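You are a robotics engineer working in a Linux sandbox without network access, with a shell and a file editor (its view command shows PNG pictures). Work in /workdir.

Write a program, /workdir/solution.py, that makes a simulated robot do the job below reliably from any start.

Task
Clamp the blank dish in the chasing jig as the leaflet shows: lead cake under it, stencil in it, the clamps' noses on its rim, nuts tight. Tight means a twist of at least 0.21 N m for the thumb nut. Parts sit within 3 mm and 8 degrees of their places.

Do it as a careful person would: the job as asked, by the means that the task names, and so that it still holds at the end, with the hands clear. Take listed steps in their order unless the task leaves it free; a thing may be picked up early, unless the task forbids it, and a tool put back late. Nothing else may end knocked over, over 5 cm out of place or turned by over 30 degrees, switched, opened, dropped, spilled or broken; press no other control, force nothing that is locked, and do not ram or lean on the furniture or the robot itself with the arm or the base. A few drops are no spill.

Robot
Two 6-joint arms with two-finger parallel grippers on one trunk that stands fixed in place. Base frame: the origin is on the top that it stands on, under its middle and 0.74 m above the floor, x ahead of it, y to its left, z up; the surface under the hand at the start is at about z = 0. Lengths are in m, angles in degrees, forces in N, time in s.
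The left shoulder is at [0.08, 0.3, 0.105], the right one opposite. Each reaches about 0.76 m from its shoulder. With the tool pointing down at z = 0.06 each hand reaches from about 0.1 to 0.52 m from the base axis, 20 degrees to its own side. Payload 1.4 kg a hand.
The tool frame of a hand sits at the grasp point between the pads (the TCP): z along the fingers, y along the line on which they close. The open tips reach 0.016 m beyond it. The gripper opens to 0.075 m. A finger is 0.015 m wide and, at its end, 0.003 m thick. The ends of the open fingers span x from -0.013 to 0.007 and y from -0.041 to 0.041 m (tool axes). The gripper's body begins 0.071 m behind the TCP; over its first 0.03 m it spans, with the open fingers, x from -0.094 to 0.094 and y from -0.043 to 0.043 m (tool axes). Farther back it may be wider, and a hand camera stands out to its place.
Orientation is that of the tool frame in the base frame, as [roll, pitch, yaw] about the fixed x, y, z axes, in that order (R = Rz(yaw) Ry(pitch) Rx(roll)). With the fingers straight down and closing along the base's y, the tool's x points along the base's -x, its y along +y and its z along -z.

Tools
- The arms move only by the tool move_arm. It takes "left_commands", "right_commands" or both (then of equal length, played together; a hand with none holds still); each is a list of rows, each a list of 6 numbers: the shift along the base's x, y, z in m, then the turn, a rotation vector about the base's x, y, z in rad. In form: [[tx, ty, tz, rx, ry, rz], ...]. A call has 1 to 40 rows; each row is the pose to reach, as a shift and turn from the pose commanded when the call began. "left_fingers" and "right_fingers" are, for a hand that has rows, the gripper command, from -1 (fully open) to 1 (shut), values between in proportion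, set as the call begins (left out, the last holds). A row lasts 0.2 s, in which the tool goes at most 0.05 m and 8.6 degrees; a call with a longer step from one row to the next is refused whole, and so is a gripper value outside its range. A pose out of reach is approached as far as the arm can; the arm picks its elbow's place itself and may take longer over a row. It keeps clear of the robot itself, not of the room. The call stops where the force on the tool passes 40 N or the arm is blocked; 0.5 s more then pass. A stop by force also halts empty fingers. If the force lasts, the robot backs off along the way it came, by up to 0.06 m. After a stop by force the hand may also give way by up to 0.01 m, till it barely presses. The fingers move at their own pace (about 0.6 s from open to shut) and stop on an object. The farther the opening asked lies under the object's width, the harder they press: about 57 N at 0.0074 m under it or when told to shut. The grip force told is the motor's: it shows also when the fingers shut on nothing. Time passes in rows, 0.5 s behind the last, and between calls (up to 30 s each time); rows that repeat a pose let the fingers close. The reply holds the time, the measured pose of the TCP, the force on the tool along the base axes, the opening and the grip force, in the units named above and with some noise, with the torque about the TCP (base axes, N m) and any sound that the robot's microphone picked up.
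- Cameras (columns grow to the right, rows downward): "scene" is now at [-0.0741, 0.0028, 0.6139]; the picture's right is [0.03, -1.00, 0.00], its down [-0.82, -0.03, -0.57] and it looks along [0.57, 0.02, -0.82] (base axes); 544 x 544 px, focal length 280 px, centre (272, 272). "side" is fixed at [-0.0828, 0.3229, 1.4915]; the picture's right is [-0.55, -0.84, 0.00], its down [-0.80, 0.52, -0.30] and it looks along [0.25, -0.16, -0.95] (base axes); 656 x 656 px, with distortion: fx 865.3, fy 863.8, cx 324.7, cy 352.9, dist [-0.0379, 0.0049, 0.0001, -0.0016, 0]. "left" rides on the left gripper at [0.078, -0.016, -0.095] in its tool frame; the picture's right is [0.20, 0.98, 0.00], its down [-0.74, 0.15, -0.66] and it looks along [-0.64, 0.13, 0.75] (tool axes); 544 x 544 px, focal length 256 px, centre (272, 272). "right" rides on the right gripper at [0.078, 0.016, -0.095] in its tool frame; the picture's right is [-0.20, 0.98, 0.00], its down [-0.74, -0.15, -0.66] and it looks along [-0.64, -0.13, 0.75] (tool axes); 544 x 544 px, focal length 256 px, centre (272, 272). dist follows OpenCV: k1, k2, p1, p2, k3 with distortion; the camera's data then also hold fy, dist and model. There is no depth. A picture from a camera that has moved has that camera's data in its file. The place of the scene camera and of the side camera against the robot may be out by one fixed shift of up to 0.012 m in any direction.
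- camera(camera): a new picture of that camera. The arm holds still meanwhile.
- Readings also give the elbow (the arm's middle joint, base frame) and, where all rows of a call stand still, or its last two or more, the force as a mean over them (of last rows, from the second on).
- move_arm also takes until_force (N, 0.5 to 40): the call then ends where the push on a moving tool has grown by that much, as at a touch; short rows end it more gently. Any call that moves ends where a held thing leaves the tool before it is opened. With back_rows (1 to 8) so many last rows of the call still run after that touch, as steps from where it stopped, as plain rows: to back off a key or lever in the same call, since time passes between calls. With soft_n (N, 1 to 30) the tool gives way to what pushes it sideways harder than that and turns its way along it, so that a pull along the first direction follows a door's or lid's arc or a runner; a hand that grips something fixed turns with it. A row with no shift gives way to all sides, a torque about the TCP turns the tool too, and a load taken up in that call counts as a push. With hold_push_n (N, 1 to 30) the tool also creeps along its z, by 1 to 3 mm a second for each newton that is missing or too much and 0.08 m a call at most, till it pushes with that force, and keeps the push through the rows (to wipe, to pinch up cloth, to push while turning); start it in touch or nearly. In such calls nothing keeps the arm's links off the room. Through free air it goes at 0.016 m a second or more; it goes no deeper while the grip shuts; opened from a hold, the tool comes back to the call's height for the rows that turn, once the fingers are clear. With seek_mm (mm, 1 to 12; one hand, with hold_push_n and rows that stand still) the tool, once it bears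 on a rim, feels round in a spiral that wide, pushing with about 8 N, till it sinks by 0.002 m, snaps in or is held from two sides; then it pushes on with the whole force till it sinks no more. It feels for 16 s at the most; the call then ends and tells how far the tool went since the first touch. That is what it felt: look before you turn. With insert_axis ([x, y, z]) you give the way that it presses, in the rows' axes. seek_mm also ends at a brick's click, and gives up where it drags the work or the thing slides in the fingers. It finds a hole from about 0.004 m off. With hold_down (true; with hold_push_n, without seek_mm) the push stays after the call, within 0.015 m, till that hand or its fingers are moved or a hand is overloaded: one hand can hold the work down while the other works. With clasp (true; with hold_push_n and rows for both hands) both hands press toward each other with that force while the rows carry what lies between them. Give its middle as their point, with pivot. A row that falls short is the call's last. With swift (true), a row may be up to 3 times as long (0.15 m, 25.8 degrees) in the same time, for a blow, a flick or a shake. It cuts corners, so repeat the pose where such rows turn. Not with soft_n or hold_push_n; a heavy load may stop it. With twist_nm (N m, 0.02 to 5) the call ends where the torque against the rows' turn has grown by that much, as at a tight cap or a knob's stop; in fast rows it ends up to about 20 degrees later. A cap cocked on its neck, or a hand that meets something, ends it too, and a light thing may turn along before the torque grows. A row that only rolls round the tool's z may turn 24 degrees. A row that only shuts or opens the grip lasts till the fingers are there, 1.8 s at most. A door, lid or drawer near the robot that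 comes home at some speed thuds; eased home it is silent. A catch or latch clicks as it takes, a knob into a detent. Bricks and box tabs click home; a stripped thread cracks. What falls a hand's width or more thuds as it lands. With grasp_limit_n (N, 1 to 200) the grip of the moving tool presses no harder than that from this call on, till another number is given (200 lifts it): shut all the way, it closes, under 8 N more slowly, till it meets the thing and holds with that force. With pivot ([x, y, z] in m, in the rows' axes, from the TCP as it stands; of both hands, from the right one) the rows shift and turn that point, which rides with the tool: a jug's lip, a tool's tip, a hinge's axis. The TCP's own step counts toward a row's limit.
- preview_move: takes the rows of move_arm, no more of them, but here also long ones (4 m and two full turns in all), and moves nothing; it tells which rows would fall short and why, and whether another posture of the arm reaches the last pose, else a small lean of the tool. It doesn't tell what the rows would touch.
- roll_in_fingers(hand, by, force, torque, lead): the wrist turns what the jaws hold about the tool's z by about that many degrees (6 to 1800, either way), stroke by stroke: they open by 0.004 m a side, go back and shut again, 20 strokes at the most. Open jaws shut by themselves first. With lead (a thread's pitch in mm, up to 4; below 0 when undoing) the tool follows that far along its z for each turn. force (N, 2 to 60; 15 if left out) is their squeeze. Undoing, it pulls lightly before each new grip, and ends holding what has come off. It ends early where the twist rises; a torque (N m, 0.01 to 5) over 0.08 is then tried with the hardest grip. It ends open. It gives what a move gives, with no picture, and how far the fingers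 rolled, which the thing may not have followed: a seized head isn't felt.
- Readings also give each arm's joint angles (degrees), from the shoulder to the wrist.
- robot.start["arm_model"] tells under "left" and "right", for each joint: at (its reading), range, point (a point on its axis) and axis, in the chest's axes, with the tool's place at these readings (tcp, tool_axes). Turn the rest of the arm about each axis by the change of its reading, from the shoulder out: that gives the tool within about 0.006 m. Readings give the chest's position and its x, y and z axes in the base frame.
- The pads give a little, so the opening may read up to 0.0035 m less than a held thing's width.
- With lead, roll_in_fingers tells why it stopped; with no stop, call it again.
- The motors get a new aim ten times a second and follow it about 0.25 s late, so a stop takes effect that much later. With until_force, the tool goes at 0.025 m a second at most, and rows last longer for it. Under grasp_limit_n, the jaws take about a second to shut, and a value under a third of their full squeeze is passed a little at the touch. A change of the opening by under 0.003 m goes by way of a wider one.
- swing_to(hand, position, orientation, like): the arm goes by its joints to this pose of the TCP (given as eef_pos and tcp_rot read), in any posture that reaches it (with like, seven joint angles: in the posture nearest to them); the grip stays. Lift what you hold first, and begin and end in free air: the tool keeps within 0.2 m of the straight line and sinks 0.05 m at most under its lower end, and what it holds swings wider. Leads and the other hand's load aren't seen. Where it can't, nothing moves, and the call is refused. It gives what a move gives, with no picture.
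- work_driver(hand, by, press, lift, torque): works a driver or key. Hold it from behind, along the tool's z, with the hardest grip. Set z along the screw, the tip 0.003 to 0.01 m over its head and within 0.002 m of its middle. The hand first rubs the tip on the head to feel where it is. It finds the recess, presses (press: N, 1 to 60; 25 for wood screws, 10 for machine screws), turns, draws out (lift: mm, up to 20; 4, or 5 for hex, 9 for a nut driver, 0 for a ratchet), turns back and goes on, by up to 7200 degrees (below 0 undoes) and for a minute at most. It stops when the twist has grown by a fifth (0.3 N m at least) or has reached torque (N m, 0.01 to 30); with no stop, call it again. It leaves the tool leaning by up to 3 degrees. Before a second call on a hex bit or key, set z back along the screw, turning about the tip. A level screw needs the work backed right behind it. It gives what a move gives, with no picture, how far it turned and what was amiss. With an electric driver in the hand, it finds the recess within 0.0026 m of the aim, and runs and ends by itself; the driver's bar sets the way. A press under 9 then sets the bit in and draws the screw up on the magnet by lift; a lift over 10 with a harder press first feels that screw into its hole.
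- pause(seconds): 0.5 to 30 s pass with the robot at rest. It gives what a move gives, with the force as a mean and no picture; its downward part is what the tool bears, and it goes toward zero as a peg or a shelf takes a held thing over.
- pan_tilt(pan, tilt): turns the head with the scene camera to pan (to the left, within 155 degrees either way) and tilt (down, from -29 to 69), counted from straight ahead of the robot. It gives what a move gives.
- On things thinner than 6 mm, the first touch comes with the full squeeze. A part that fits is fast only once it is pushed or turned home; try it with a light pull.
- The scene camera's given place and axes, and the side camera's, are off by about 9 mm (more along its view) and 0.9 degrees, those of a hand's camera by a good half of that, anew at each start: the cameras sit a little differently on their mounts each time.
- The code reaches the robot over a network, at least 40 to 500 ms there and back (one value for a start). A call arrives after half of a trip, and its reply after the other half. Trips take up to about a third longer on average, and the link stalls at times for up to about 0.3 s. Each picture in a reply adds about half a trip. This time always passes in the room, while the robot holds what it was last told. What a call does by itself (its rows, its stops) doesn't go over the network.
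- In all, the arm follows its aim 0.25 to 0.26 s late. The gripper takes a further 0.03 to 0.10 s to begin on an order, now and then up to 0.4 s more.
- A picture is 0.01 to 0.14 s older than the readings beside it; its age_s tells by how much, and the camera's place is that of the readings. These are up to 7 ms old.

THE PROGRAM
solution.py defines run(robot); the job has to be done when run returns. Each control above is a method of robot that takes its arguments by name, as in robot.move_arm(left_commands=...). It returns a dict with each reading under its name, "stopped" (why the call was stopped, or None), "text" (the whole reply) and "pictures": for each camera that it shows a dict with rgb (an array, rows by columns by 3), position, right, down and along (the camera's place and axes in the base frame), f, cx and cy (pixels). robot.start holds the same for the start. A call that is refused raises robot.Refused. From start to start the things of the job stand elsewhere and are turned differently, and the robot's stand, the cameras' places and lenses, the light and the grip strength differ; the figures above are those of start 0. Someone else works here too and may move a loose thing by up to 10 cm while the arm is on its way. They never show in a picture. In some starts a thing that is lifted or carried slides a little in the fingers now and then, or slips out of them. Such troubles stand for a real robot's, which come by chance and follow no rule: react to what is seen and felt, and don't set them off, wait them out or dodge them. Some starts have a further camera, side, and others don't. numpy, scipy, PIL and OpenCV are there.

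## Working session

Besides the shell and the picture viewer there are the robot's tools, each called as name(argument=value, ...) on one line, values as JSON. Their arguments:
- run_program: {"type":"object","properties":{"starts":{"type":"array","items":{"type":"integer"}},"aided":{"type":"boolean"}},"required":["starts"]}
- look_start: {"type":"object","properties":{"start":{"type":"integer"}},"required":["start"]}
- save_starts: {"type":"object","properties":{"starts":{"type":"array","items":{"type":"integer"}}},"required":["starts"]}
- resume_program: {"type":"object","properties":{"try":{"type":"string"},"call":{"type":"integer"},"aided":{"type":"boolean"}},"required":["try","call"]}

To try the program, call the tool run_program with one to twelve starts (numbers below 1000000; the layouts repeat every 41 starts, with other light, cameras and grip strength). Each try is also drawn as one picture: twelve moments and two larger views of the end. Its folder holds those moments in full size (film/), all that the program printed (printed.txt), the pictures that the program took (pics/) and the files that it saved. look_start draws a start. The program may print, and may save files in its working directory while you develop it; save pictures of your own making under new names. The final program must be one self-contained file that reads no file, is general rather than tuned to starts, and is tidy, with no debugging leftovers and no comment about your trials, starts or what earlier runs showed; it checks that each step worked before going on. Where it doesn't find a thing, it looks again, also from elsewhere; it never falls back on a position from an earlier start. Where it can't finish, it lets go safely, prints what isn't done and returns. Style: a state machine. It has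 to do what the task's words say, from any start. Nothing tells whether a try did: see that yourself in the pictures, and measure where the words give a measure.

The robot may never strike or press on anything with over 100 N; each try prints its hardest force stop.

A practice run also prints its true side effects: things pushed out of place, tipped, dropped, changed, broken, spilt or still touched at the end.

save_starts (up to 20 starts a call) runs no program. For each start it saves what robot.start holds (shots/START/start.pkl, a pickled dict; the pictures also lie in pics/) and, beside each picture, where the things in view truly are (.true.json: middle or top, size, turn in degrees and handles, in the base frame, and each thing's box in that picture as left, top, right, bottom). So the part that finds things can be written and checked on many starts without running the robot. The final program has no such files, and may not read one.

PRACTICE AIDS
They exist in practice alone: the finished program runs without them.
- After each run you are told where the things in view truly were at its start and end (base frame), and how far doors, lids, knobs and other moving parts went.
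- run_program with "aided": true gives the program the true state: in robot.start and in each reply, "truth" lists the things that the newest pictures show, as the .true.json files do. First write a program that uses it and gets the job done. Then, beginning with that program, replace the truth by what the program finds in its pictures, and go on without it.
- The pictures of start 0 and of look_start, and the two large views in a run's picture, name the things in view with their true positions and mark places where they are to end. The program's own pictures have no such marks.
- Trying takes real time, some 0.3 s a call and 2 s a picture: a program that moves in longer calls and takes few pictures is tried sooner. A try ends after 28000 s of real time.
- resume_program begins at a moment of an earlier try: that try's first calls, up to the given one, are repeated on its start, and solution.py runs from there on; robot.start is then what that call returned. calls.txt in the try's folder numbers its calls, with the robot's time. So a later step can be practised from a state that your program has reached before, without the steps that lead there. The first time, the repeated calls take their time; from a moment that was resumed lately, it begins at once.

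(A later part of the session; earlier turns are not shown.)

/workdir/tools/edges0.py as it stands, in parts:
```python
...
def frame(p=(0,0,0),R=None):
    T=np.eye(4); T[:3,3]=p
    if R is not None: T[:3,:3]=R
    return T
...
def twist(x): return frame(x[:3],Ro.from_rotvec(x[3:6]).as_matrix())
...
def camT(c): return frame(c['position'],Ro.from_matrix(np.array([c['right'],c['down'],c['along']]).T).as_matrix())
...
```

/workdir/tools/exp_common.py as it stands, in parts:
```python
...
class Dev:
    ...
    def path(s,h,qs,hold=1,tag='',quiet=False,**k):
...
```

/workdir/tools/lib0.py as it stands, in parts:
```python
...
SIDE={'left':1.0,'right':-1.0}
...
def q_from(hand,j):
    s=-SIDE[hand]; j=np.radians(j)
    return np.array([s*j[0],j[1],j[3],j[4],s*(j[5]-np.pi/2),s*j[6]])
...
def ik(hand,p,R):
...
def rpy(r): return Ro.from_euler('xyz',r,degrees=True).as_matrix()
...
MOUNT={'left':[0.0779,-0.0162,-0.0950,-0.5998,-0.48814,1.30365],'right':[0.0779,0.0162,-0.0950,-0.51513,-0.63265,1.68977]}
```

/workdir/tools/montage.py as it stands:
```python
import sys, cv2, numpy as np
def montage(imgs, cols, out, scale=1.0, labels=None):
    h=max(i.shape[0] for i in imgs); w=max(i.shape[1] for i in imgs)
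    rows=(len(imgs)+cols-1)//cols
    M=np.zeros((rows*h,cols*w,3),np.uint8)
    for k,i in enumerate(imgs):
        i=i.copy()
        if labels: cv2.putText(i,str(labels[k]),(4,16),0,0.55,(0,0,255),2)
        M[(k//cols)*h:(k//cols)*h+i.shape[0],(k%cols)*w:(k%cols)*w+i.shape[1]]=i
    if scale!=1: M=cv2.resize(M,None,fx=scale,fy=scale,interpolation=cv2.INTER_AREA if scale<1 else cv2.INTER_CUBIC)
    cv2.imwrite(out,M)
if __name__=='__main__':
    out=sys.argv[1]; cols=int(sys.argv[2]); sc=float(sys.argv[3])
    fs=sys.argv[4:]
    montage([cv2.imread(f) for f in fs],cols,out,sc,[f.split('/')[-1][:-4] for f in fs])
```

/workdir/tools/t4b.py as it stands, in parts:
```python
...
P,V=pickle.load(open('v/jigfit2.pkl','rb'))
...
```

View /workdir/v/a.png

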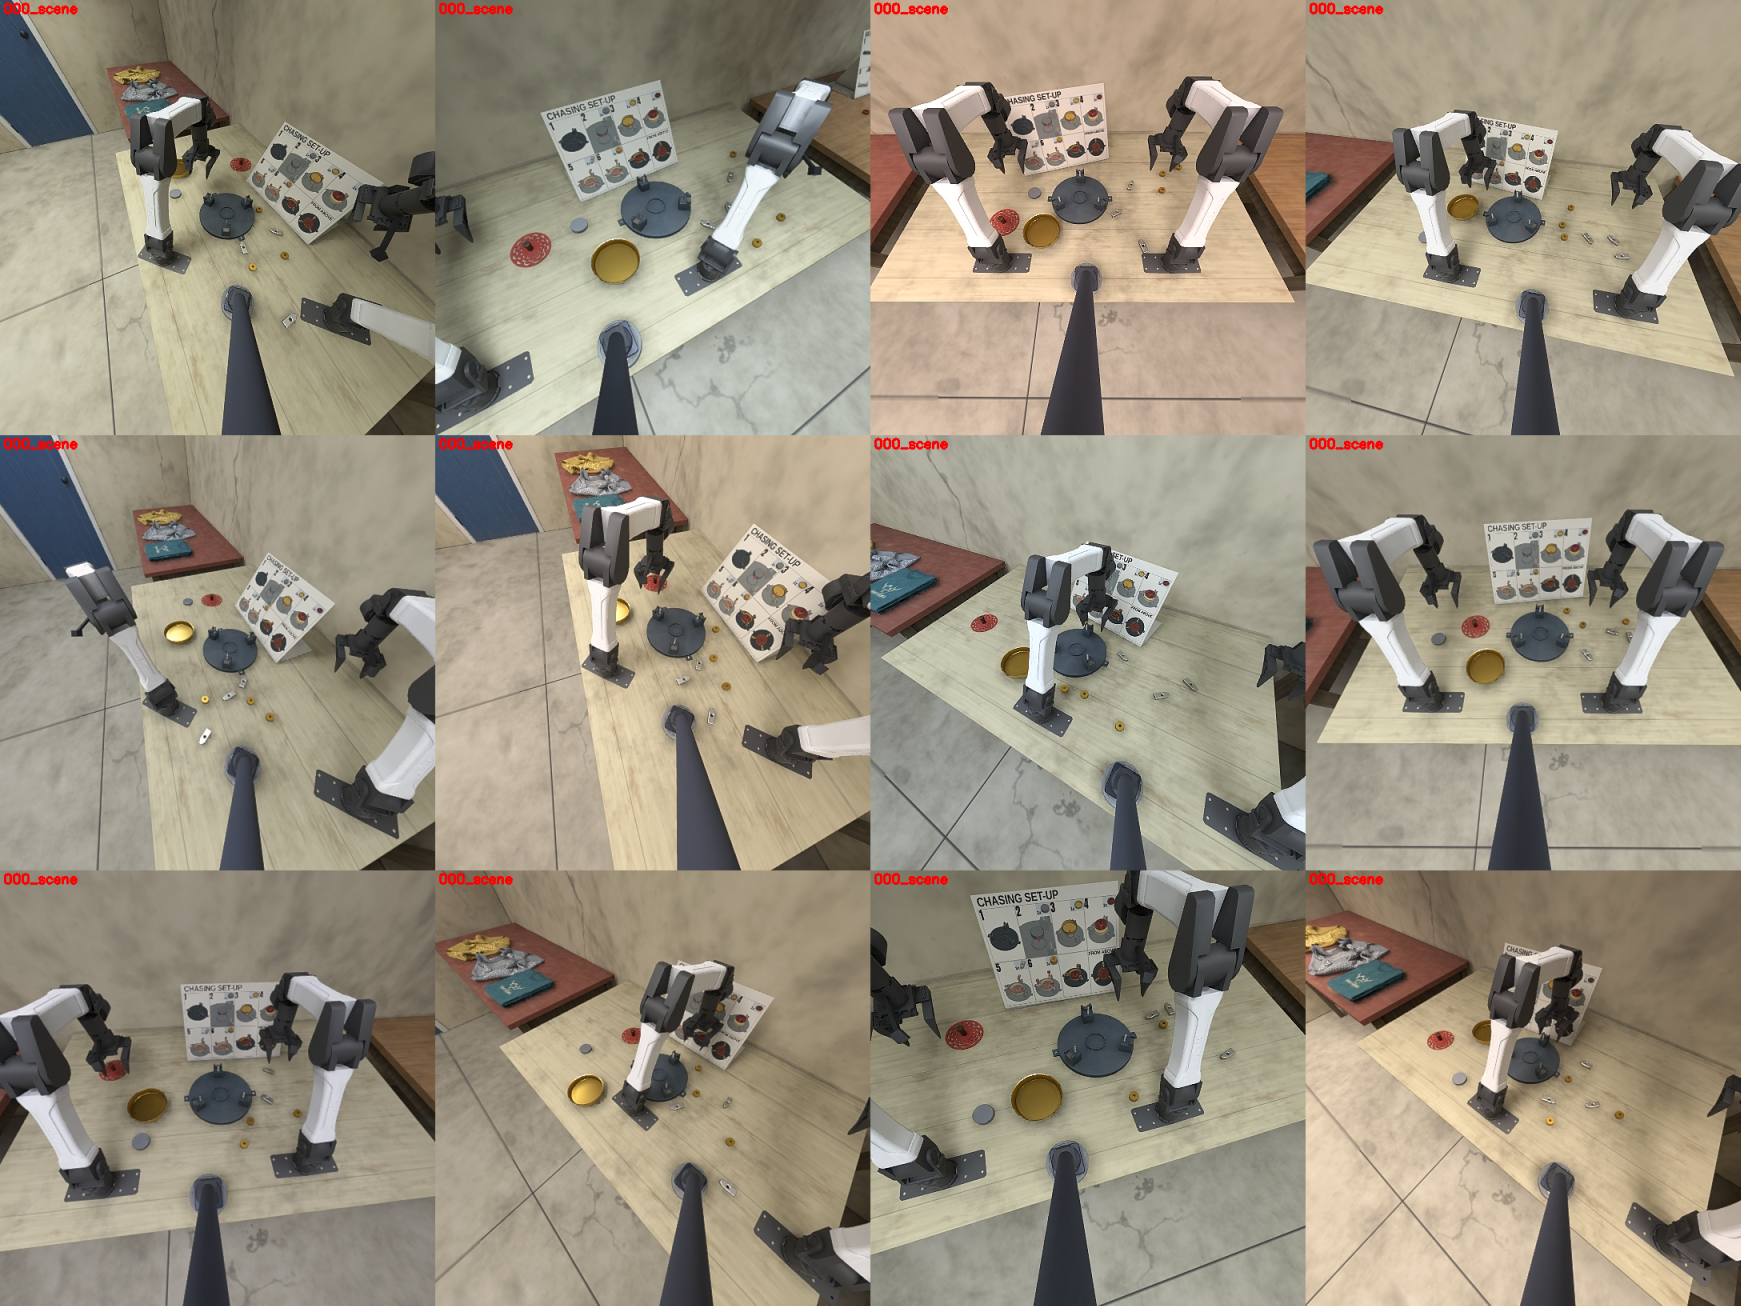

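```bash
cd /workdir; python3 - <<'E'
import sys; sys.path.insert(0,'tools')
from lib0 import *; from edges0 import *
np.set_printoptions(precision=2,suppress=True,linewidth=200)
for h in SIDE:
    D=[];Q=[];Z=[]
    for st in range(31):
        s=pickle.load(open(f'shots/{st}/start.pkl','rb'))
        T=frame(s[h+'_eef_pos'],rpy(s[h+'_tcp_rot'])); C=camT(s['pictures'][h]); P=T@twist(np.array(MOUNT[h]))
        D.append(np.r_[(C[:3,3]-P[:3,3])*1e3,np.degrees(Ro.from_matrix(C[:3,:3]@P[:3,:3].T).as_rotvec())]); Q.append(np.degrees(ik(h,T[:3,3],T[:3,:3])-q_from(h,s[h+'_joint angles']))); Z.append(T[:3,3])
    print(h,np.mean(D,0),np.std(D,0)); print(np.mean(Q,0),np.std(Q,0)); print(np.min(Z,0),np.max(Z,0))
print(s.keys()); print({k:v for k,v in s['pictures']['left'].items() if k!='rgb'}); print([round(pickle.load(open(f'shots/{st}/start.pkl','rb'))['pictures']['left']['f'],1) for st in range(31)])
L=pickle.load(open('runs/007_start0/log.pkl','rb'))
print(L[3][2]['text']); print(L[3][2].keys())
E
cat tools/t4b.py | head -40; tail -5 runs/007_start0/calls.txt | cut -c1-200; ls -la --time-style=full-iso runs/006_start0 | head
```

```text
left [-0.09 -0.16  0.19  0.    0.    0.  ] [1.06 1.04 0.25 0.05 0.06 0.05]
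[ 0.01 -0.   -0.03  0.03  0.01  0.01] [0.04 0.06 0.08 0.07 0.02 0.04]
[0.19 0.29 0.1 ] [0.4  0.63 0.14]
right [ 0.08 -0.05 -0.24 -0.   -0.    0.  ] [0.35 0.31 0.24 0.05 0.05 0.06]
[ 0.01  0.01 -0.01  0.03  0.01  0.  ] [0.04 0.05 0.06 0.07 0.04 0.05]
[ 0.19 -0.63  0.11] [ 0.4  -0.22  0.18]
dict_keys(['stopped', 'text', 't', 'left_eef_pos', 'left_tcp_rot', 'left_contact_force', 'left_torque', 'left_gripper_width', 'left_finger_force', 'left_joint angles', 'left_elbow', 'right_eef_pos', 'right_tcp_rot', 'right_contact_force', 'right_torque', 'right_gripper_width', 'right_finger_force', 'right_joint angles', 'right_elbow', 'chest position', 'chest axes', 'head pan, tilt', 'pictures', 'arm_model'])
{'position': array([0.32, 0.28, 0.21]), 'right': array([-0.21,  0.98, -0.01]), 'down': array([0.74, 0.17, 0.65]), 'along': array([ 0.64,  0.13, -0.76]), 'f': 256.5, 'cx': 272.0, 'cy': 272.0, 'age_s': 0.044}
[256.5, 256.5, 256.5, 256.5, 256.5, 256.5, 256.5, 256.5, 256.5, 256.5, 256.5, 256.5, 256.5, 256.5, 256.5, 256.5, 256.5, 256.5, 256.5, 256.5, 256.5, 256.5, 256.5, 256.5, 256.5, 256.5, 256.5, 256.5, 256.5, 256.5, 256.5]
t: 4.7
left_eef_pos: [0.3978, 0.2935, 0.1038]
left_tcp_rot: [-179.2, -0.5, -179.7]
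left_contact_force: [0.1, -0.3, 0.4]
left_torque: [-0.05, 0.01, 0.01]
left_gripper_width: 0.0748
left_finger_force: 0.1
left_joint angles: [0.6, 25.1, 0.0, 78.8, 76.6, 89.2, 0.9]
left_elbow: [0.1924, 0.2977, 0.3432]
right_eef_pos: [0.3333, -0.4211, 0.0858]
right_tcp_rot: [179.9, -1.4, 159.7]
right_contact_force: [-8.6, 2.4, -2.4]
right_torque: [0.08, 0.04, 0.03]
right_gripper_width: 0.0751
right_finger_force: 0.0
right_joint angles: [-23.5, 17.3, 0.0, 93.8, 70.3, 90.0, -3.2]
right_elbow: [0.147, -0.3386, 0.3577]
right joints allow a turn about the tool's z of: [120.0, -120.0]
chest position: [0.0001, -0.0001, 0.1051]
chest axes: [[1.0, 0.0, 0.0], [0.0, 1.0, 0.0], [0.0, 0.0, 1.0]]
head pan, tilt: [1.9, 55.2]
dict_keys(['stopped', 'text', 't', 'left_eef_pos', 'left_tcp_rot', 'left_contact_force', 'left_torque', 'left_gripper_width', 'left_finger_force', 'left_joint angles', 'left_elbow', 'right_eef_pos', 'right_tcp_rot', 'right_contact_force', 'right_torque', 'right_gripper_width', 'right_finger_force', 'right_joint angles', 'right_elbow', "right joints allow a turn about the tool's z of", 'chest position', 'chest axes', 'head pan, tilt', 'pictures'])
from jig0 import *
from scipy.optimize import least_squares
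np.set_printoptions(precision=2,suppress=True,linewidth=200)
Ttc={}
for h in SIDE:
    a=[]
    for st in range(31):
        s=pickle.load(open(f'shots/{st}/start.pkl','rb')); a.append(untwist(inv(frame(s[h+'_eef_pos'],rpy(s[h+'_tcp_rot'])))@camT(s['pictures'][h])))
    print(h,np.mean(a,0).round(5).tolist(),np.std(a,0)*1e3); Ttc[h]=twist(np.mean(a,0))
L=pickle.load(open('runs/005_start0/log.pkl','rb'))
P,V=pickle.load(open('v/jigfit2.pkl','rb'))
def grav(h,q):
    # rough gravity torque shapes
    a=q[1]; b=q[1]+q[2]-BEND; c=q[1]+q[2]+q[3]
    R=fk(h,q)[1]
    g4=np.sin(c)*np.cos(q[4]); g3=0.252*np.sin(b)*1.6+0.09*g4; g2=0.264*np.sin(a)*2.6+g3
    return np.array([0,g2,g3,0.09*g4,-0.05*np.sin(q[4])*np.cos(c)*-1,0])
for v in V:
    h=v['h']; c=L[v['i']][2]['pictures'][h]; la=L[v['i']][4]; Tt=frame(la[h+'_eef_pos'],rpy(la[h+'_tcp_rot'])); v['qk']=(lambda T:ik(h,T[:3,3],T[:3,:3]))(camT(c)@inv(Ttc[h])); v['qm']=ik(h,Tt[:3,3],Tt[:3,:3]); v['dq']=L[v['i']][3][h]-v['qm']; v['g']=grav(h,v['qm'])
def parts(x,h):
    o=4+24*(h=='left'); return x[o:o+6],x[o+6:o+12],x[o+12:o+18],x[o+18:o+24]
def pred(x,v):
    h=v['h']; off,m,kg,kb=parts(x,h)
    T=inv(frame(*fk(h,v['qm']+off+kg*v['g']+kb*np.clip(v['dq']/0.005,-1,1)))@Ttc[h]@twist(m))@frame([x[0],x[1],0],rz(x[2]))
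    T[:3,3]/=1+x[3]; return T
for name,sg,sb in (('off',1e-6,1e-6),('grav',0.1,1e-6),('grav+back',0.1,0.02)):
    def res(x):
        r=[untwist(inv(pred(x,v))@v['T'])/([0.001]*3+[0.005]*3) for v in V]
        return np.r_[np.concatenate(r),x[4:]/(([0.05]*6+[0.004]*3+[0.008]*3+[sg]*6+[sb]*6)*2)]
    x=least_squares(res,np.r_[0.333,0.025,np.zeros(50)],loss='soft_l1',x_scale='jac').x
    print(name,x[:4]*1e3)
    for h in SIDE:
        off,m,kg,kb=parts(x,h); print(' ',h,'off',np.degrees(off),'mount',m*1e3,'kg',np.degrees(kg),'kb',np.degrees(kb))
        r=np.array([untwist(inv(pred(x,v))@v['T']) for v in V if v['h']==h]); print('   rms',r[:,:3].std(0)*1e3,np.degrees(r[:,3:].std(0)))
for v in V:
    h=v['h']; off,m,kg,kb=parts(x,h); T=v['T'].copy(); T[:3,3]*=1+x[3]
    Tt=frame([x[0],x[1],0],rz(x[2]))@inv(T)@inv(Ttc[h]@twist(m)); qt=ik(h,Tt[:3,3],Tt[:3,:3])
    if v['n']=='camera:jig' or v['i']%4==1: print(v['i'],h[0],'q',np.degrees(v['qm']).round(0),'true-meas',np.degrees(qt-v['qm']),'dq',np.degrees(v['dq']).round(1),'cam-meas',np.degrees(v['qk']-v['qm']))
51 70.8 s move_arm
52 72.1 s move_arm
53 73.6 s move_arm
54 74.8 s move_arm
55 76.3 s move_arm
total 50420
drwxr-xr-x 4 agent agent     4096 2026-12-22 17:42:05.743550678 +0000 .
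drwxr-xr-x 7 agent agent     4096 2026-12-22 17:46:33.671538645 +0000 ..
-rw-r--r-- 1 agent agent     2256 1970-01-01 00:00:00.000000000 +0000 calls.txt
drwxr-xr-x 2 agent agent     4096 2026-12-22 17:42:05.723550678 +0000 film
-rw-r--r-- 1 agent agent  1065716 1970-01-01 00:00:00.000000000 +0000 film.png
-rw-r--r-- 1 agent agent 50525041 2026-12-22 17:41:53.735551217 +0000 log.pkl
drwxr-xr-x 2 agent agent     4096 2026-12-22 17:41:52.257546842 +0000 pics
-rw-r--r-- 1 agent agent     2033 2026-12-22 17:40:24.428125239 +0000 printed.txt
-rw-r--r-- 1 agent agent     5852 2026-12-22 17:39:53.658832856 +0000 solution.py
```

```bash
cd /workdir; ls runs/005_start0/pics | head -40 | tr '\n' ' '; python3 tools/montage.py v/a.png 3 1 $(ls runs/005_start0/pics/*right.png | sed -n '2p;4p;6p') $(ls runs/006_start0/pics/*right.png | sed -n '8p;12p;16p'); cat tools/e2.py | head -30
```

```text
000_left.json 000_left.png 000_right.json 000_right.png 000_scene.json 000_scene.png 000_side.json 000_side.png 004_right.json 004_right.png 007_right.json 007_right.png 010_right.json 010_right.png 012_right.json 012_right.png 015_right.json 015_right.png 017_right.json 017_right.png 020_right.json 020_right.png 022_right.json 022_right.png 024_right.json 024_right.png 027_right.json 027_right.png 029_right.json 029_right.png 032_right.json 032_right.png 034_right.json 034_right.png 036_right.json 036_right.png 039_right.json 039_right.png 041_right.json 041_right.png def run(robot):
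    d=Dev(robot)
    try:
        r=robot.preview_move(right_commands=[[0,0,0,0,0,0],[0.5,0,0,0,0,0]]); print(r)
        J=np.array([0.33,0.02,0])
        for h in ('right','left'):
            sg=-SIDE[h]
            base=np.array([0.06,0.3*SIDE[h],0]); az=np.degrees(np.arctan2(*(J-base)[1::-1])); u=(J-base)/np.linalg.norm(J-base); v=np.array([-u[1],u[0],0])
            d.go(h,[0.3,0.25*SIDE[h],0.16],down(az/2,10))
            views=[(0,0,0.14,0,10),(0,0,0.13,40,5),(0,0,0.13,80,0),(0,0,0.13,110,0),(-0.03,0,0.13,0,0),(0,0,0.13,-40,5),(0,0,0.13,-80,0),(0,0,0.13,-110,0),(-0.03,0,0.13,0,0),
                   (0.05,0,0.16,0,25),(0.0,0,0.2,0,20),(0.03,0.06,0.14,10,20),(0.03,-0.06,0.14,-10,20),(-0.08,0.0,0.13,0,0),(-0.1,0.0,0.13,0,25),(-0.12,0,0.15,0,-10),(-0.06,0.06,0.13,40,0),(-0.06,-0.06,0.13,-40,0),(0.06,0,0.125,0,25),(0.1,0,0.125,0,35),(-0.02,0,0.13,0,0)]
            for a,b,z,y,t in views:
                if d.go(h,J+a*u+b*v+[0,0,z],down(az+y,t)): d.call('camera','jig',camera=h)
            if h=='right':
                q0=d.qc[h].copy()
                for k,a in enumerate(list(np.arange(0.5,3.1,0.5))+list(np.arange(2.5,-3.1,-0.5))+list(np.arange(-2.5,0.1,0.5))):
                    d.path(h,[q0+np.radians(a)*np.array([1,1,-1,-0.8,1,1])],tag='st%.1f'%a); d.call('camera','stair',camera=h)
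            d.go(h,[0.3,0.25*SIDE[h],0.16],down(az/2,10))
            d.go(h,[0.25,0.45*SIDE[h],0.16],down(-az,10))
        d.call('camera','scene',camera='scene'); d.call('camera','side',camera='side')
        d.go('right',[0.38,-0.1,0.25],down(70,80)); d.go('left',[0.36,0.14,0.22],down(-70,45))
        d.call('camera','scene',camera='scene'); d.call('camera','side',camera='side'); d.call('camera','other',camera='left'); d.call('camera','other',camera='right')
    finally: d.save()
```

View /workdir/v/a.png

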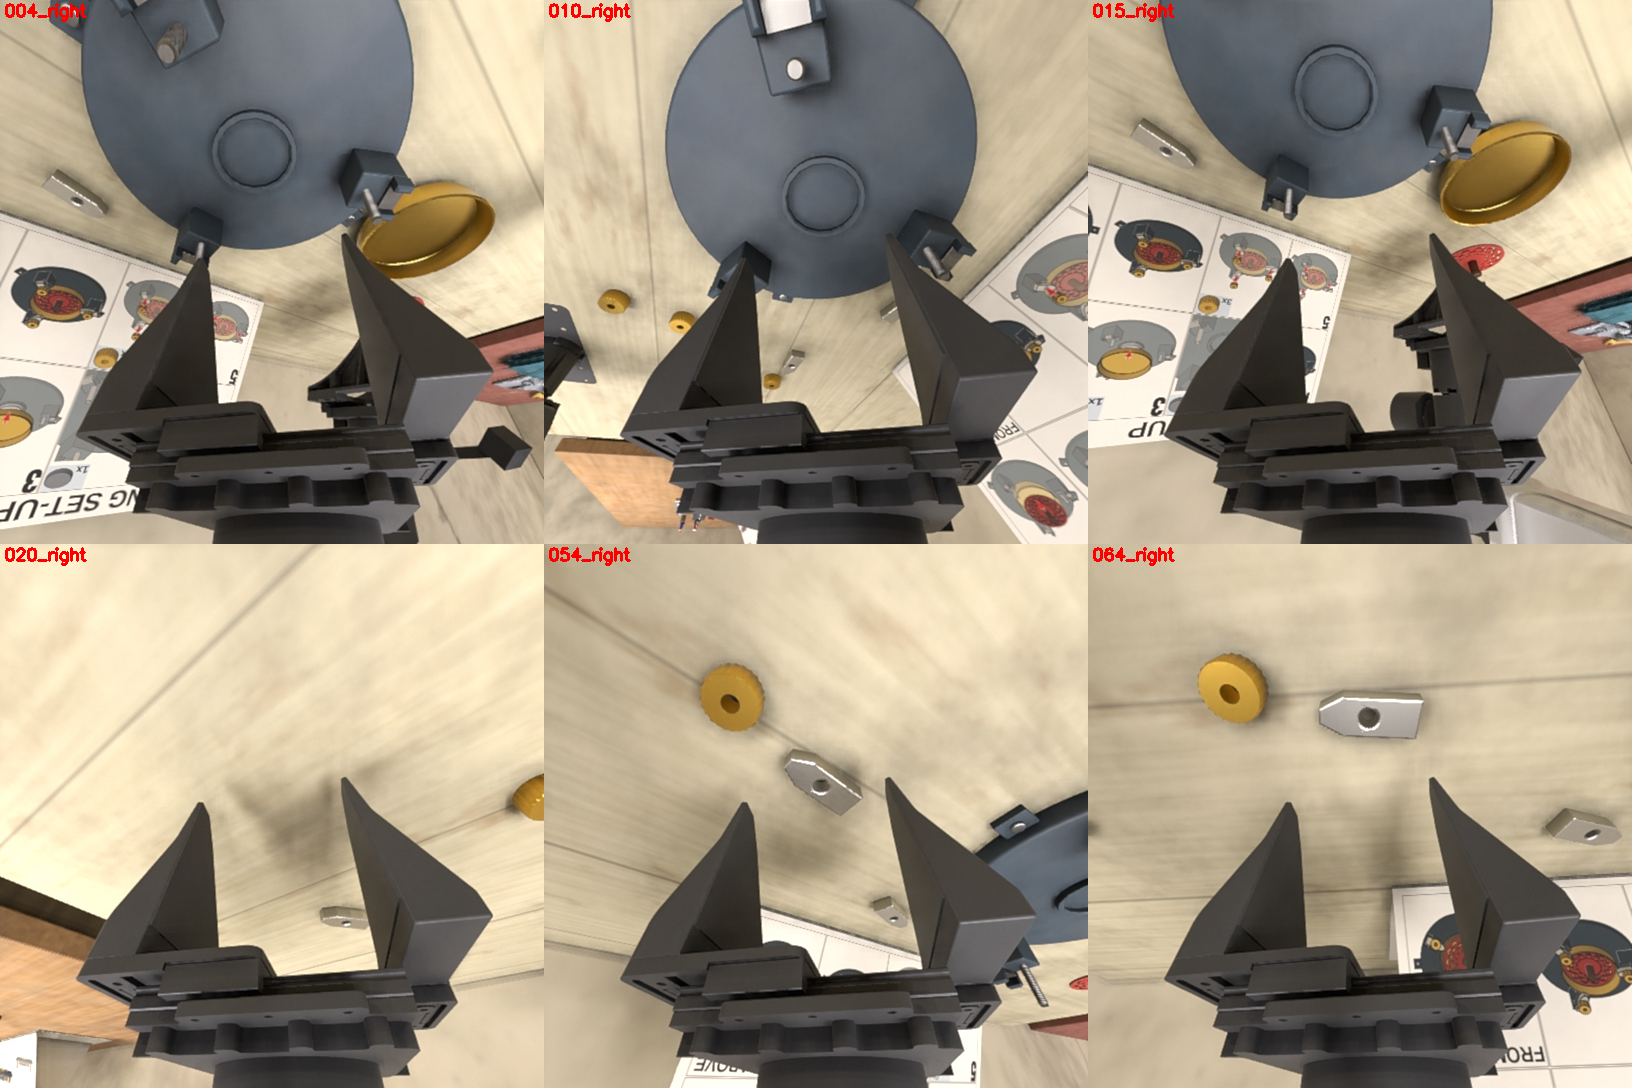

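```bash
mkdir -p /workdir/src /workdir/exp; cd /workdir
cat > src/a_geometry.py <<'E'
import itertools
from collections import namedtuple
from functools import lru_cache

import cv2
import numpy as np
from scipy import ndimage
from scipy.optimize import least_squares
from scipy.spatial import ConvexHull
from scipy.spatial.transform import Rotation

MM = 0.001
DEG = np.pi / 180
UP = np.array([0.0, 0.0, 1.0])


class Trouble(Exception):
    """A step did not work out and has to be tried anew."""


# ---------------------------------------------------------------- geometry

def rx(a):
    c, s = np.cos(a), np.sin(a)
    return np.array([[1, 0, 0], [0, c, -s], [0, s, c]])


def ry(a):
    c, s = np.cos(a), np.sin(a)
    return np.array([[c, 0, s], [0, 1, 0], [-s, 0, c]])


def rz(a):
    c, s = np.cos(a), np.sin(a)
    return np.array([[c, -s, 0], [s, c, 0], [0, 0, 1]])


def unit(v):
    v = np.asarray(v, float)
    return v / np.maximum(np.linalg.norm(v, axis=-1, keepdims=True), 1e-12)


def wrap(a, period=2 * np.pi):
    return (a + period / 2) % period - period / 2


def frame(position=(0, 0, 0), axes=None):
    pose = np.eye(4)
    pose[:3, 3] = position
    if axes is not None:
        pose[:3, :3] = axes
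    return pose


def flat(x, y, yaw=0.0, z=0.0):
    return frame((x, y, z), rz(yaw))


def inv(pose):
    return frame(-pose[:3, :3].T @ pose[:3, 3], pose[:3, :3].T)


def apply(pose, points):
    return np.asarray(points) @ pose[:3, :3].T + pose[:3, 3]


def twist(x):
    return frame(x[:3], cv2.Rodrigues(np.asarray(x[3:6], float))[0])


def turn_of(axes):
    return Rotation.from_matrix(axes).as_rotvec()


def untwist(pose):
    return np.r_[pose[:3, 3], turn_of(pose[:3, :3])]


def shifted(pose, shift):
    return frame(pose[:3, 3] + shift, pose[:3, :3])


def raised(pose, height):
    return shifted(pose, height * UP)


def between(a, b, share):
    turn = cv2.Rodrigues(share * turn_of(b[:3, :3] @ a[:3, :3].T))[0]
    return frame(a[:3, 3] + share * (b[:3, 3] - a[:3, 3]), turn @ a[:3, :3])


def yaw_of(pose):
    return np.arctan2(pose[1, 0], pose[0, 0])


def tilt_of(pose):
    return np.arccos(np.clip(pose[2, 2], -1, 1))


def apart(a, b):
    """Distance of two poses as seen from above."""
    return np.linalg.norm(a[:2, 3] - b[:2, 3])


def downward(yaw, lean=0.0):
    """Tool axes with the camera looking towards yaw and the fingers leaning that way."""
    return rz(yaw) @ ry(np.pi - lean)


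E
cat > src/b_shapes.py <<'E'
# ---------------------------------------------------------------- shapes

class Shape:
    """Edge samples of a body, and the convex solids that may hide them.

    A row holds a point, the edge's direction, the normals of the two faces that meet
    there, and whether the edge also shows where it is no outline.
    """

    def __init__(self, rows=(), solids=()):
        self.rows = np.reshape(np.asarray(rows, float), (-1, 13))
        self.solids = list(solids)

    def __add__(self, other):
        return Shape(np.vstack([self.rows, other.rows]), self.solids + other.solids)

    def moved(self, pose):
        axes, rows = pose[:3, :3], self.rows.copy()
        rows[:, :12] = (rows[:, :12].reshape(-1, 3) @ axes.T).reshape(-1, 12)
        rows[:, :3] += pose[:3, 3]
        normals = [s[:, :3] @ axes.T for s in self.solids]
        return Shape(rows, [np.c_[n, s[:, 3] - n @ pose[:3, 3]] for n, s in zip(normals, self.solids)])

    def seen_from(self, eye):
        rows = self.rows
        sight = eye - rows[:, :3]
        first, second = (rows[:, 6:9] * sight).sum(1) > 0, (rows[:, 9:12] * sight).sum(1) > 0
        rows = rows[(first != second) | (first & second & (rows[:, 12] > 0))]
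        return rows[~hidden(rows[:, :3], eye, self.solids)]


def hidden(points, eye, solids, swell=-0.2 * MM):
    """Tells for each point whether one of the solids lies between it and the eye."""
    out = np.zeros(len(points), bool)
    length = np.linalg.norm(eye - points, axis=1)
    rays = (eye - points) / length[:, None]
    for faces in solids:
        height, rate = points @ faces[:, :3].T + faces[:, 3] - swell, rays @ faces[:, :3].T
        reach = -height / np.where(np.abs(rate) < 1e-9, 1e-9, rate)
        enter = np.where(rate < 0, reach, -np.inf).max(1)
        leave = np.where(rate >= 0, reach, np.inf).min(1)
        out |= (leave > np.maximum(enter, 0) + 0.25 * MM) & (enter < length)
    return out


def solid(points):
    return np.unique(np.round(ConvexHull(points).equations, 7), axis=0)


def edge(a, b, first, second, count, crease=True):
    a, b = np.asarray(a, float), np.asarray(b, float)
    shares = 0.1 + 0.8 * (np.arange(count) + 0.5) / max(count, 1)
    return [np.r_[a + (b - a) * t, unit(b - a), first, second, crease] for t in shares]


def prism(outline, foot, top, counts, upright, foot_edges=True):
    """An upright prism over an anticlockwise outline; sizes in mm."""
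    outline, foot, top = np.array(outline) * MM, foot * MM, top * MM
    sides = list(zip(outline, np.roll(outline, -1, 0)))
    normals = [unit([b[1] - a[1], a[0] - b[0], 0]) for a, b in sides]
    rows = []
    for i, (a, b) in enumerate(sides):
        rows += edge([*a, top], [*b, top], UP, normals[i], counts[i])
        rows += edge([*a, foot], [*b, foot], -UP, normals[i], counts[i] * foot_edges)
        rows += edge([*a, foot], [*a, top], normals[i - 1], normals[i], upright)
    return Shape(rows, [solid([[*p, z] for p in outline for z in (foot, top)])])


def box(x0, x1, y0, y1, *rest):
    return prism([[x0, y0], [x1, y0], [x1, y1], [x0, y1]], *rest)


def lathe(profile, count, upright=0, filled=True, creases=True):
    """A body of revolution with a profile of (radius, height) points; sizes in mm."""
    def at(v, a):
        return np.array([v[0] * np.cos(a), v[0] * np.sin(a), v[1]])

    profile = np.array(profile) * MM
    steps = np.diff(profile, axis=0)
    normals = unit(np.c_[steps[:, 1], -steps[:, 0]])
    rows = [np.r_[at(profile[i], a), -np.sin(a), np.cos(a), 0, at(normals[i - 1], a), at(normals[i], a), creases]
            for i in range(1, len(profile) - 1) for a in np.arange(count) * 2 * np.pi / count]
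    for i, normal in enumerate(normals):
        if normal[0] > 0.9 and steps[i, 1] > 4 * MM:
            for a in np.arange(0, 360, 10) * DEG:
                rows += edge(at(profile[i], a), at(profile[i + 1], a),
                             at(normal, a - 5 * DEG), at(normal, a + 5 * DEG), upright, False)
    corners = [at(v, a) for v in profile for a in np.arange(0, 360, 18) * DEG]
    return Shape(rows, [solid(corners)] if filled else [])


def loft(near, far, count, cap=0):
    """The solid between two quadrilaterals, of which only the outline shows."""
    middle = np.vstack([near, far]).mean(0)
    normals, rows = [], []
    for i, j in zip(range(4), (1, 2, 3, 0)):
        normal = unit(np.cross(far[j] - near[i], far[i] - near[j]))
        normals.append(normal * np.sign(normal @ (near[i] + near[j] + far[i] + far[j] - 4 * middle)))
    for i, j in zip(range(4), (1, 2, 3, 0)):
        rows += edge(near[i], far[i], normals[i - 1], normals[i], count, False)
        rows += edge(near[i], near[j], UP, normals[i], cap, False)
    return Shape(rows, [solid(np.vstack([near, far]))])


# Cross-sections of a finger in mm: tool z, its two x and its two distances from the jaw.
FINGER = ((14.33, 5.99, -6.15, 0.0, 2.81), (-12.3, 6.01, -29.03, 0.72, 7.53), (-52.0, 6.27, -65.02, 3.56, 23.91))
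TIP = FINGER[0][0] * MM


def finger_sections(width, side):
    return [np.array([[x * MM, side * (width / 2 + y * MM), z * MM]
                      for x, y in ((front, inner), (front, outer), (back, outer), (back, inner))])
            for z, front, back, inner, outer in FINGER]


def fingers_shape(width):
    shape = Shape()
    for side in (1, -1):
        tip, knee, root = finger_sections(width, side)
        shape += loft(tip, knee, 16, 4) + loft(knee, root, 16)
    return shape


PLATE_RADIUS, PLATE_TOP = 122 * MM, 13.9 * MM
STUD_CIRCLE, STUD_TOP, PAD_TOP = 88.2 * MM, 86 * MM, 55.9 * MM


def jig_shape():
    """The jig, with its x axis through the block that faces the leaflet."""
    shape = lathe([[0, 0], [122, 0], [122, 13.9], [0, 13.9]], 120)
    shape += lathe([[33.5, 13.9], [33.5, 19.3], [29.8, 19.3], [29.8, 13.9]], 40, filled=False)
    post = box(78.9, 116, -16.4, 16.4, 13.9, 50.6, [8] * 4, 8, False)
    post += box(102.4, 116, -10.7, 10.7, 50.6, 55.9, [5] * 4, 0, False)
    for y in (10.7, -16.9):
        post += box(102.4, 116.2, y, y + 6.2, 50.6, 62.9, [4, 1, 4, 1], 3, False)
    post += lathe([[2.9, 50.6], [2.9, 85], [1.9, 86], [0, 86]], 14, 10, creases=False).moved(flat(STUD_CIRCLE, 0))
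    lug = box(117, 140.2, -11.8, 11.8, 0, 6.2, [4, 5, 4, 0], 0)
    for piece, turns in ((post, (0, 120, 240)), (lug, (90, 270))):
        for turn in turns:
            shape += piece.moved(flat(0, 0, turn * DEG))
    return shape


def bore(radius, top):
    return lathe([[radius + 1, top], [radius, top], [radius, top - 2]], 20, filled=False)


JIG = jig_shape()
SHAPES = {
    'cake': lathe([[0, 0], [28, 0], [28, 14], [0, 14]], 72, 3),
    'dish': lathe([[0, 0], [63, 0], [70, 31], [0, 31]], 90, 4)
    + lathe([[68.5, 31], [67.5, 31], [62, 3]], 90, filled=False),
    'stencil': lathe([[0, 0], [60.5, 0], [60.5, 1], [0, 1]], 90, creases=False)
    + lathe([[8.5, 1], [8.5, 28]], 24, 8) + lathe([[0, 28], [10, 28], [10, 36], [0, 36]], 24, 3),
    'clamp': prism([[24.8, -3.9], [24.8, 3.9], [12.8, 9.9], [-25.8, 9.9], [-25.8, -9.9], [12.8, -9.9]],
                   0, 12, [4, 6, 14, 8, 14, 6], 3) + bore(5.1, 12),
    'nut': lathe([[0, 0], [13.8, 0], [13.8, 15], [0, 15]], 48, 4) + bore(4.3, 15),
}


E
cat > src/c_vision.py <<'E'
# ---------------------------------------------------------------- pictures

Fit = namedtuple('Fit', 'pose quality count weight')
FACINGS = 8


class View:
    """A picture with the pose of its camera, and what is known to stand in front of things."""

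    def __init__(self, picture, pose=None):
        self.rgb = np.asarray(picture['rgb'])
        self.image = cv2.GaussianBlur(self.rgb.astype(np.float32), (0, 0), 0.6)
        self.focal = picture['f']
        self.centre = np.array([picture['cx'], picture['cy']]) - 0.5
        self.pose = camera_pose(picture) if pose is None else pose
        self.blocked = np.zeros(self.rgb.shape[:2], bool)
        self.screens = []
        self.responses = {}

    def pixels(self, points):
        """Projects points given in the camera's frame."""
        return points[..., :2] / np.maximum(points[..., 2:], 1e-3) * self.focal + self.centre

    def project(self, points):
        return self.pixels(apply(inv(self.pose), points))

    def clear(self, pixels):
        size = np.array(self.blocked.shape[::-1])
        column, row = np.moveaxis(np.clip(np.round(pixels), 0, size - 1).astype(int), -1, 0)
        return ((pixels > 3) & (pixels < size - 4)).all(-1) & ~self.blocked[row, column]

    def block(self, points, margin):
        """Marks the picture of a convex body, given in the camera's frame, as not to be used."""
        points = points[points[:, 2] > 10 * MM]
        if len(points) > 2:
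            mask = np.zeros(self.blocked.shape, np.uint8)
            outline = cv2.convexHull(np.clip(self.pixels(points), -5000, 5000).astype(np.int32))
            cv2.fillConvexPoly(mask, outline, 1)
            cv2.polylines(mask, [outline], True, 1, 2 * margin + 1)
            self.blocked |= mask > 0

    def edges(self, shape, pose):
        """The edge samples that should show: their points, pixels and normals in the picture."""
        local = inv(self.pose) @ pose
        rows = shape.seen_from(inv(local)[:3, 3])
        rows = rows[self.clear(self.pixels(apply(local, rows[:, :3])))]
        rows = rows[~hidden(apply(pose, rows[:, :3]), self.pose[:3, 3], self.screens, 1.0 * MM)]
        pixels = self.pixels(apply(local, rows[:, :3]))
        along = unit(self.pixels(apply(local, rows[:, :3] + 1e-4 * rows[:, 3:6])) - pixels)
        return rows[:, :3], pixels, along[:, ::-1] * [1, -1]

    def sample(self, pixels, image=None):
        pixels = pixels.astype(np.float32)
        return cv2.remap(self.image if image is None else image, pixels[..., 0], pixels[..., 1],
                         cv2.INTER_CUBIC, borderMode=cv2.BORDER_REPLICATE)

    def nearest_edges(self, pixels, normals, reach):
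        """Distance along each normal to the likeliest edge, and that edge's contrast."""
        steps = np.arange(-reach - 1, reach + 1.01, 0.5)
        lines = pixels[:, None] + steps[None, :, None] * normals[:, None]
        along = (normals[:, ::-1] * [1, -1])[:, None]
        profile = sum(self.sample(lines + offset * along) for offset in (-1.5, 0, 1.5)) / 3
        slope, steps = np.linalg.norm(profile[:, 2:] - profile[:, :-2], axis=2), steps[1:-1]
        inner = slope[:, 1:-1]
        score = ((inner >= slope[:, :-2]) & (inner > slope[:, 2:])) * np.sqrt(inner)
        score *= np.exp(-0.5 * (steps[1:-1] / (0.8 * reach)) ** 2)
        best, found = score.argmax(1) + 1, score.max(1) > 0
        before, peak, after = (slope[np.arange(len(pixels)), best + k] for k in (-1, 0, 1))
        distance = steps[best] + 0.25 * (before - after) / np.minimum(before - 2 * peak + after, -1e-6)
        return distance * found, peak * found

    def fit(self, shape, pose, spread, reaches=(6, 4, 3, 2, 2), prior=None):
        """Moves a shape until its edges lie on those of the picture.

        spread says how far it may be from the prior pose, along and about its own axes.
        """
        prior, stiffness = pose if prior is None else prior, np.diag(1 / np.array(spread) ** 2)
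        for reach in reaches:
            points, pixels, normals = self.edges(shape, pose)
            if len(points) < 10:
                return Fit(pose, 0.0, 0, np.zeros((6, 6)))
            distance, contrast = self.nearest_edges(pixels, normals, reach)
            goal, trust = (pixels * normals).sum(1) + distance, np.clip(contrast / 16, 0, 1)
            for _ in range(4):
                local = inv(self.pose) @ pose
                seen = apply(local, points)
                error = goal - (self.pixels(seen) * normals).sum(1)
                rate = np.c_[normals, -(normals * seen[:, :2]).sum(1) / seen[:, 2]]
                rate = rate * self.focal / seen[:, 2:] @ local[:3, :3]
                rate = np.c_[rate, np.cross(points, rate)]
                share = trust / (1 + (error / (0.25 * reach)) ** 2)
                weight = rate.T @ (rate * share[:, None])
                pull = rate.T @ (share * error) - stiffness @ untwist(inv(prior) @ pose)
                pose = pose @ twist(np.linalg.solve(weight + stiffness, pull))
        return Fit(pose, float((trust * (np.abs(error) < 0.8)).mean()), len(points), weight)

    def response(self, slack):
        """For each facing, how much an edge of that facing lies within slack of each pixel."""
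        if slack not in self.responses:
            maps = edge_maps(self.image) * ~self.blocked
            disc = cv2.getStructuringElement(cv2.MORPH_ELLIPSE, (2 * slack + 1,) * 2)
            self.responses[slack] = np.array([cv2.blur(cv2.dilate(m, disc), (3, 3)) for m in maps])
        return self.responses[slack]

    def search(self, shape, poses, span, spread, slack=1, keep=4):
        """Slides the shape up to span pixels around each of the poses and fits the best matches."""
        maps = np.pad(self.response(slack), ((0, 0), (span, span), (span, span)))
        stride, found = max(slack, 1), []
        for pose in poses:
            points, pixels, normals = self.edges(shape, pose)
            if len(points) < 10:
                continue
            thin = slice(None, None, len(points) // 200 + 1)
            score = np.mean([maps[k, v:v + 2 * span + 1:stride, u:u + 2 * span + 1:stride] for (u, v), k
                             in zip(np.round(pixels[thin]).astype(int), facing_of(normals[thin]))], axis=0)
            for row, column in zip(*np.nonzero(score == ndimage.maximum_filter(score, 7))):
                found.append((score[row, column], pose, points.mean(0), np.array([column, row]) * stride - span))
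        fits = []
        for _, pose, middle, slide in sorted(found, key=lambda f: -f[0])[:keep]:
            start = self.slid(pose, middle, slide, spread)
            fits.append(self.fit(shape, start, spread, (3 * slack + 2, 2 * slack + 2, 3, 2, 2), prior=pose))
        return max(fits, key=lambda f: f.quality, default=Fit(poses[0], 0.0, 0, np.zeros((6, 6))))

    def slid(self, pose, point, slide, spread):
        """The likeliest pose in which the given point of a body shows so many pixels away."""
        goal, variance = self.project(apply(pose, point)) + slide, np.array(spread) ** 2
        for _ in range(3):
            here = self.project(apply(pose, point))
            rate = np.array([self.project(apply(pose @ twist(step), point)) - here
                             for step in 1e-5 * np.eye(6)]).T / 1e-5
            pose = pose @ twist(variance * (rate.T @ np.linalg.solve(rate * variance @ rate.T + 0.1 * np.eye(2),
                                                                     goal - here)))
        return pose


def camera_pose(picture):
    axes = np.array([picture['right'], picture['down'], picture['along']], float).T
    return frame(picture['position'], Rotation.from_matrix(axes).as_matrix())


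def facing_of(normals):
    return np.round(np.arctan2(normals[:, 1], normals[:, 0]) / np.pi * FACINGS).astype(int) % FACINGS


def edge_maps(image, contrast=8.0):
    """Edge strength from 0 to 1, for each direction in which an edge may face."""
    dx, dy = (cv2.Sobel(image, cv2.CV_32F, *order) / 8 for order in ((1, 0), (0, 1)))
    xx, yy, xy = (dx * dx).sum(2), (dy * dy).sum(2), (dx * dy).sum(2)
    strength, facing = np.sqrt(xx + yy), 0.5 * np.arctan2(2 * xy, xx - yy)
    strength = strength ** 2 / (strength ** 2 + contrast ** 2)
    return np.array([strength * np.cos(facing - k * np.pi / FACINGS) ** 8 for k in range(FACINGS)], np.float32)


E
```

```text
(no output)
```

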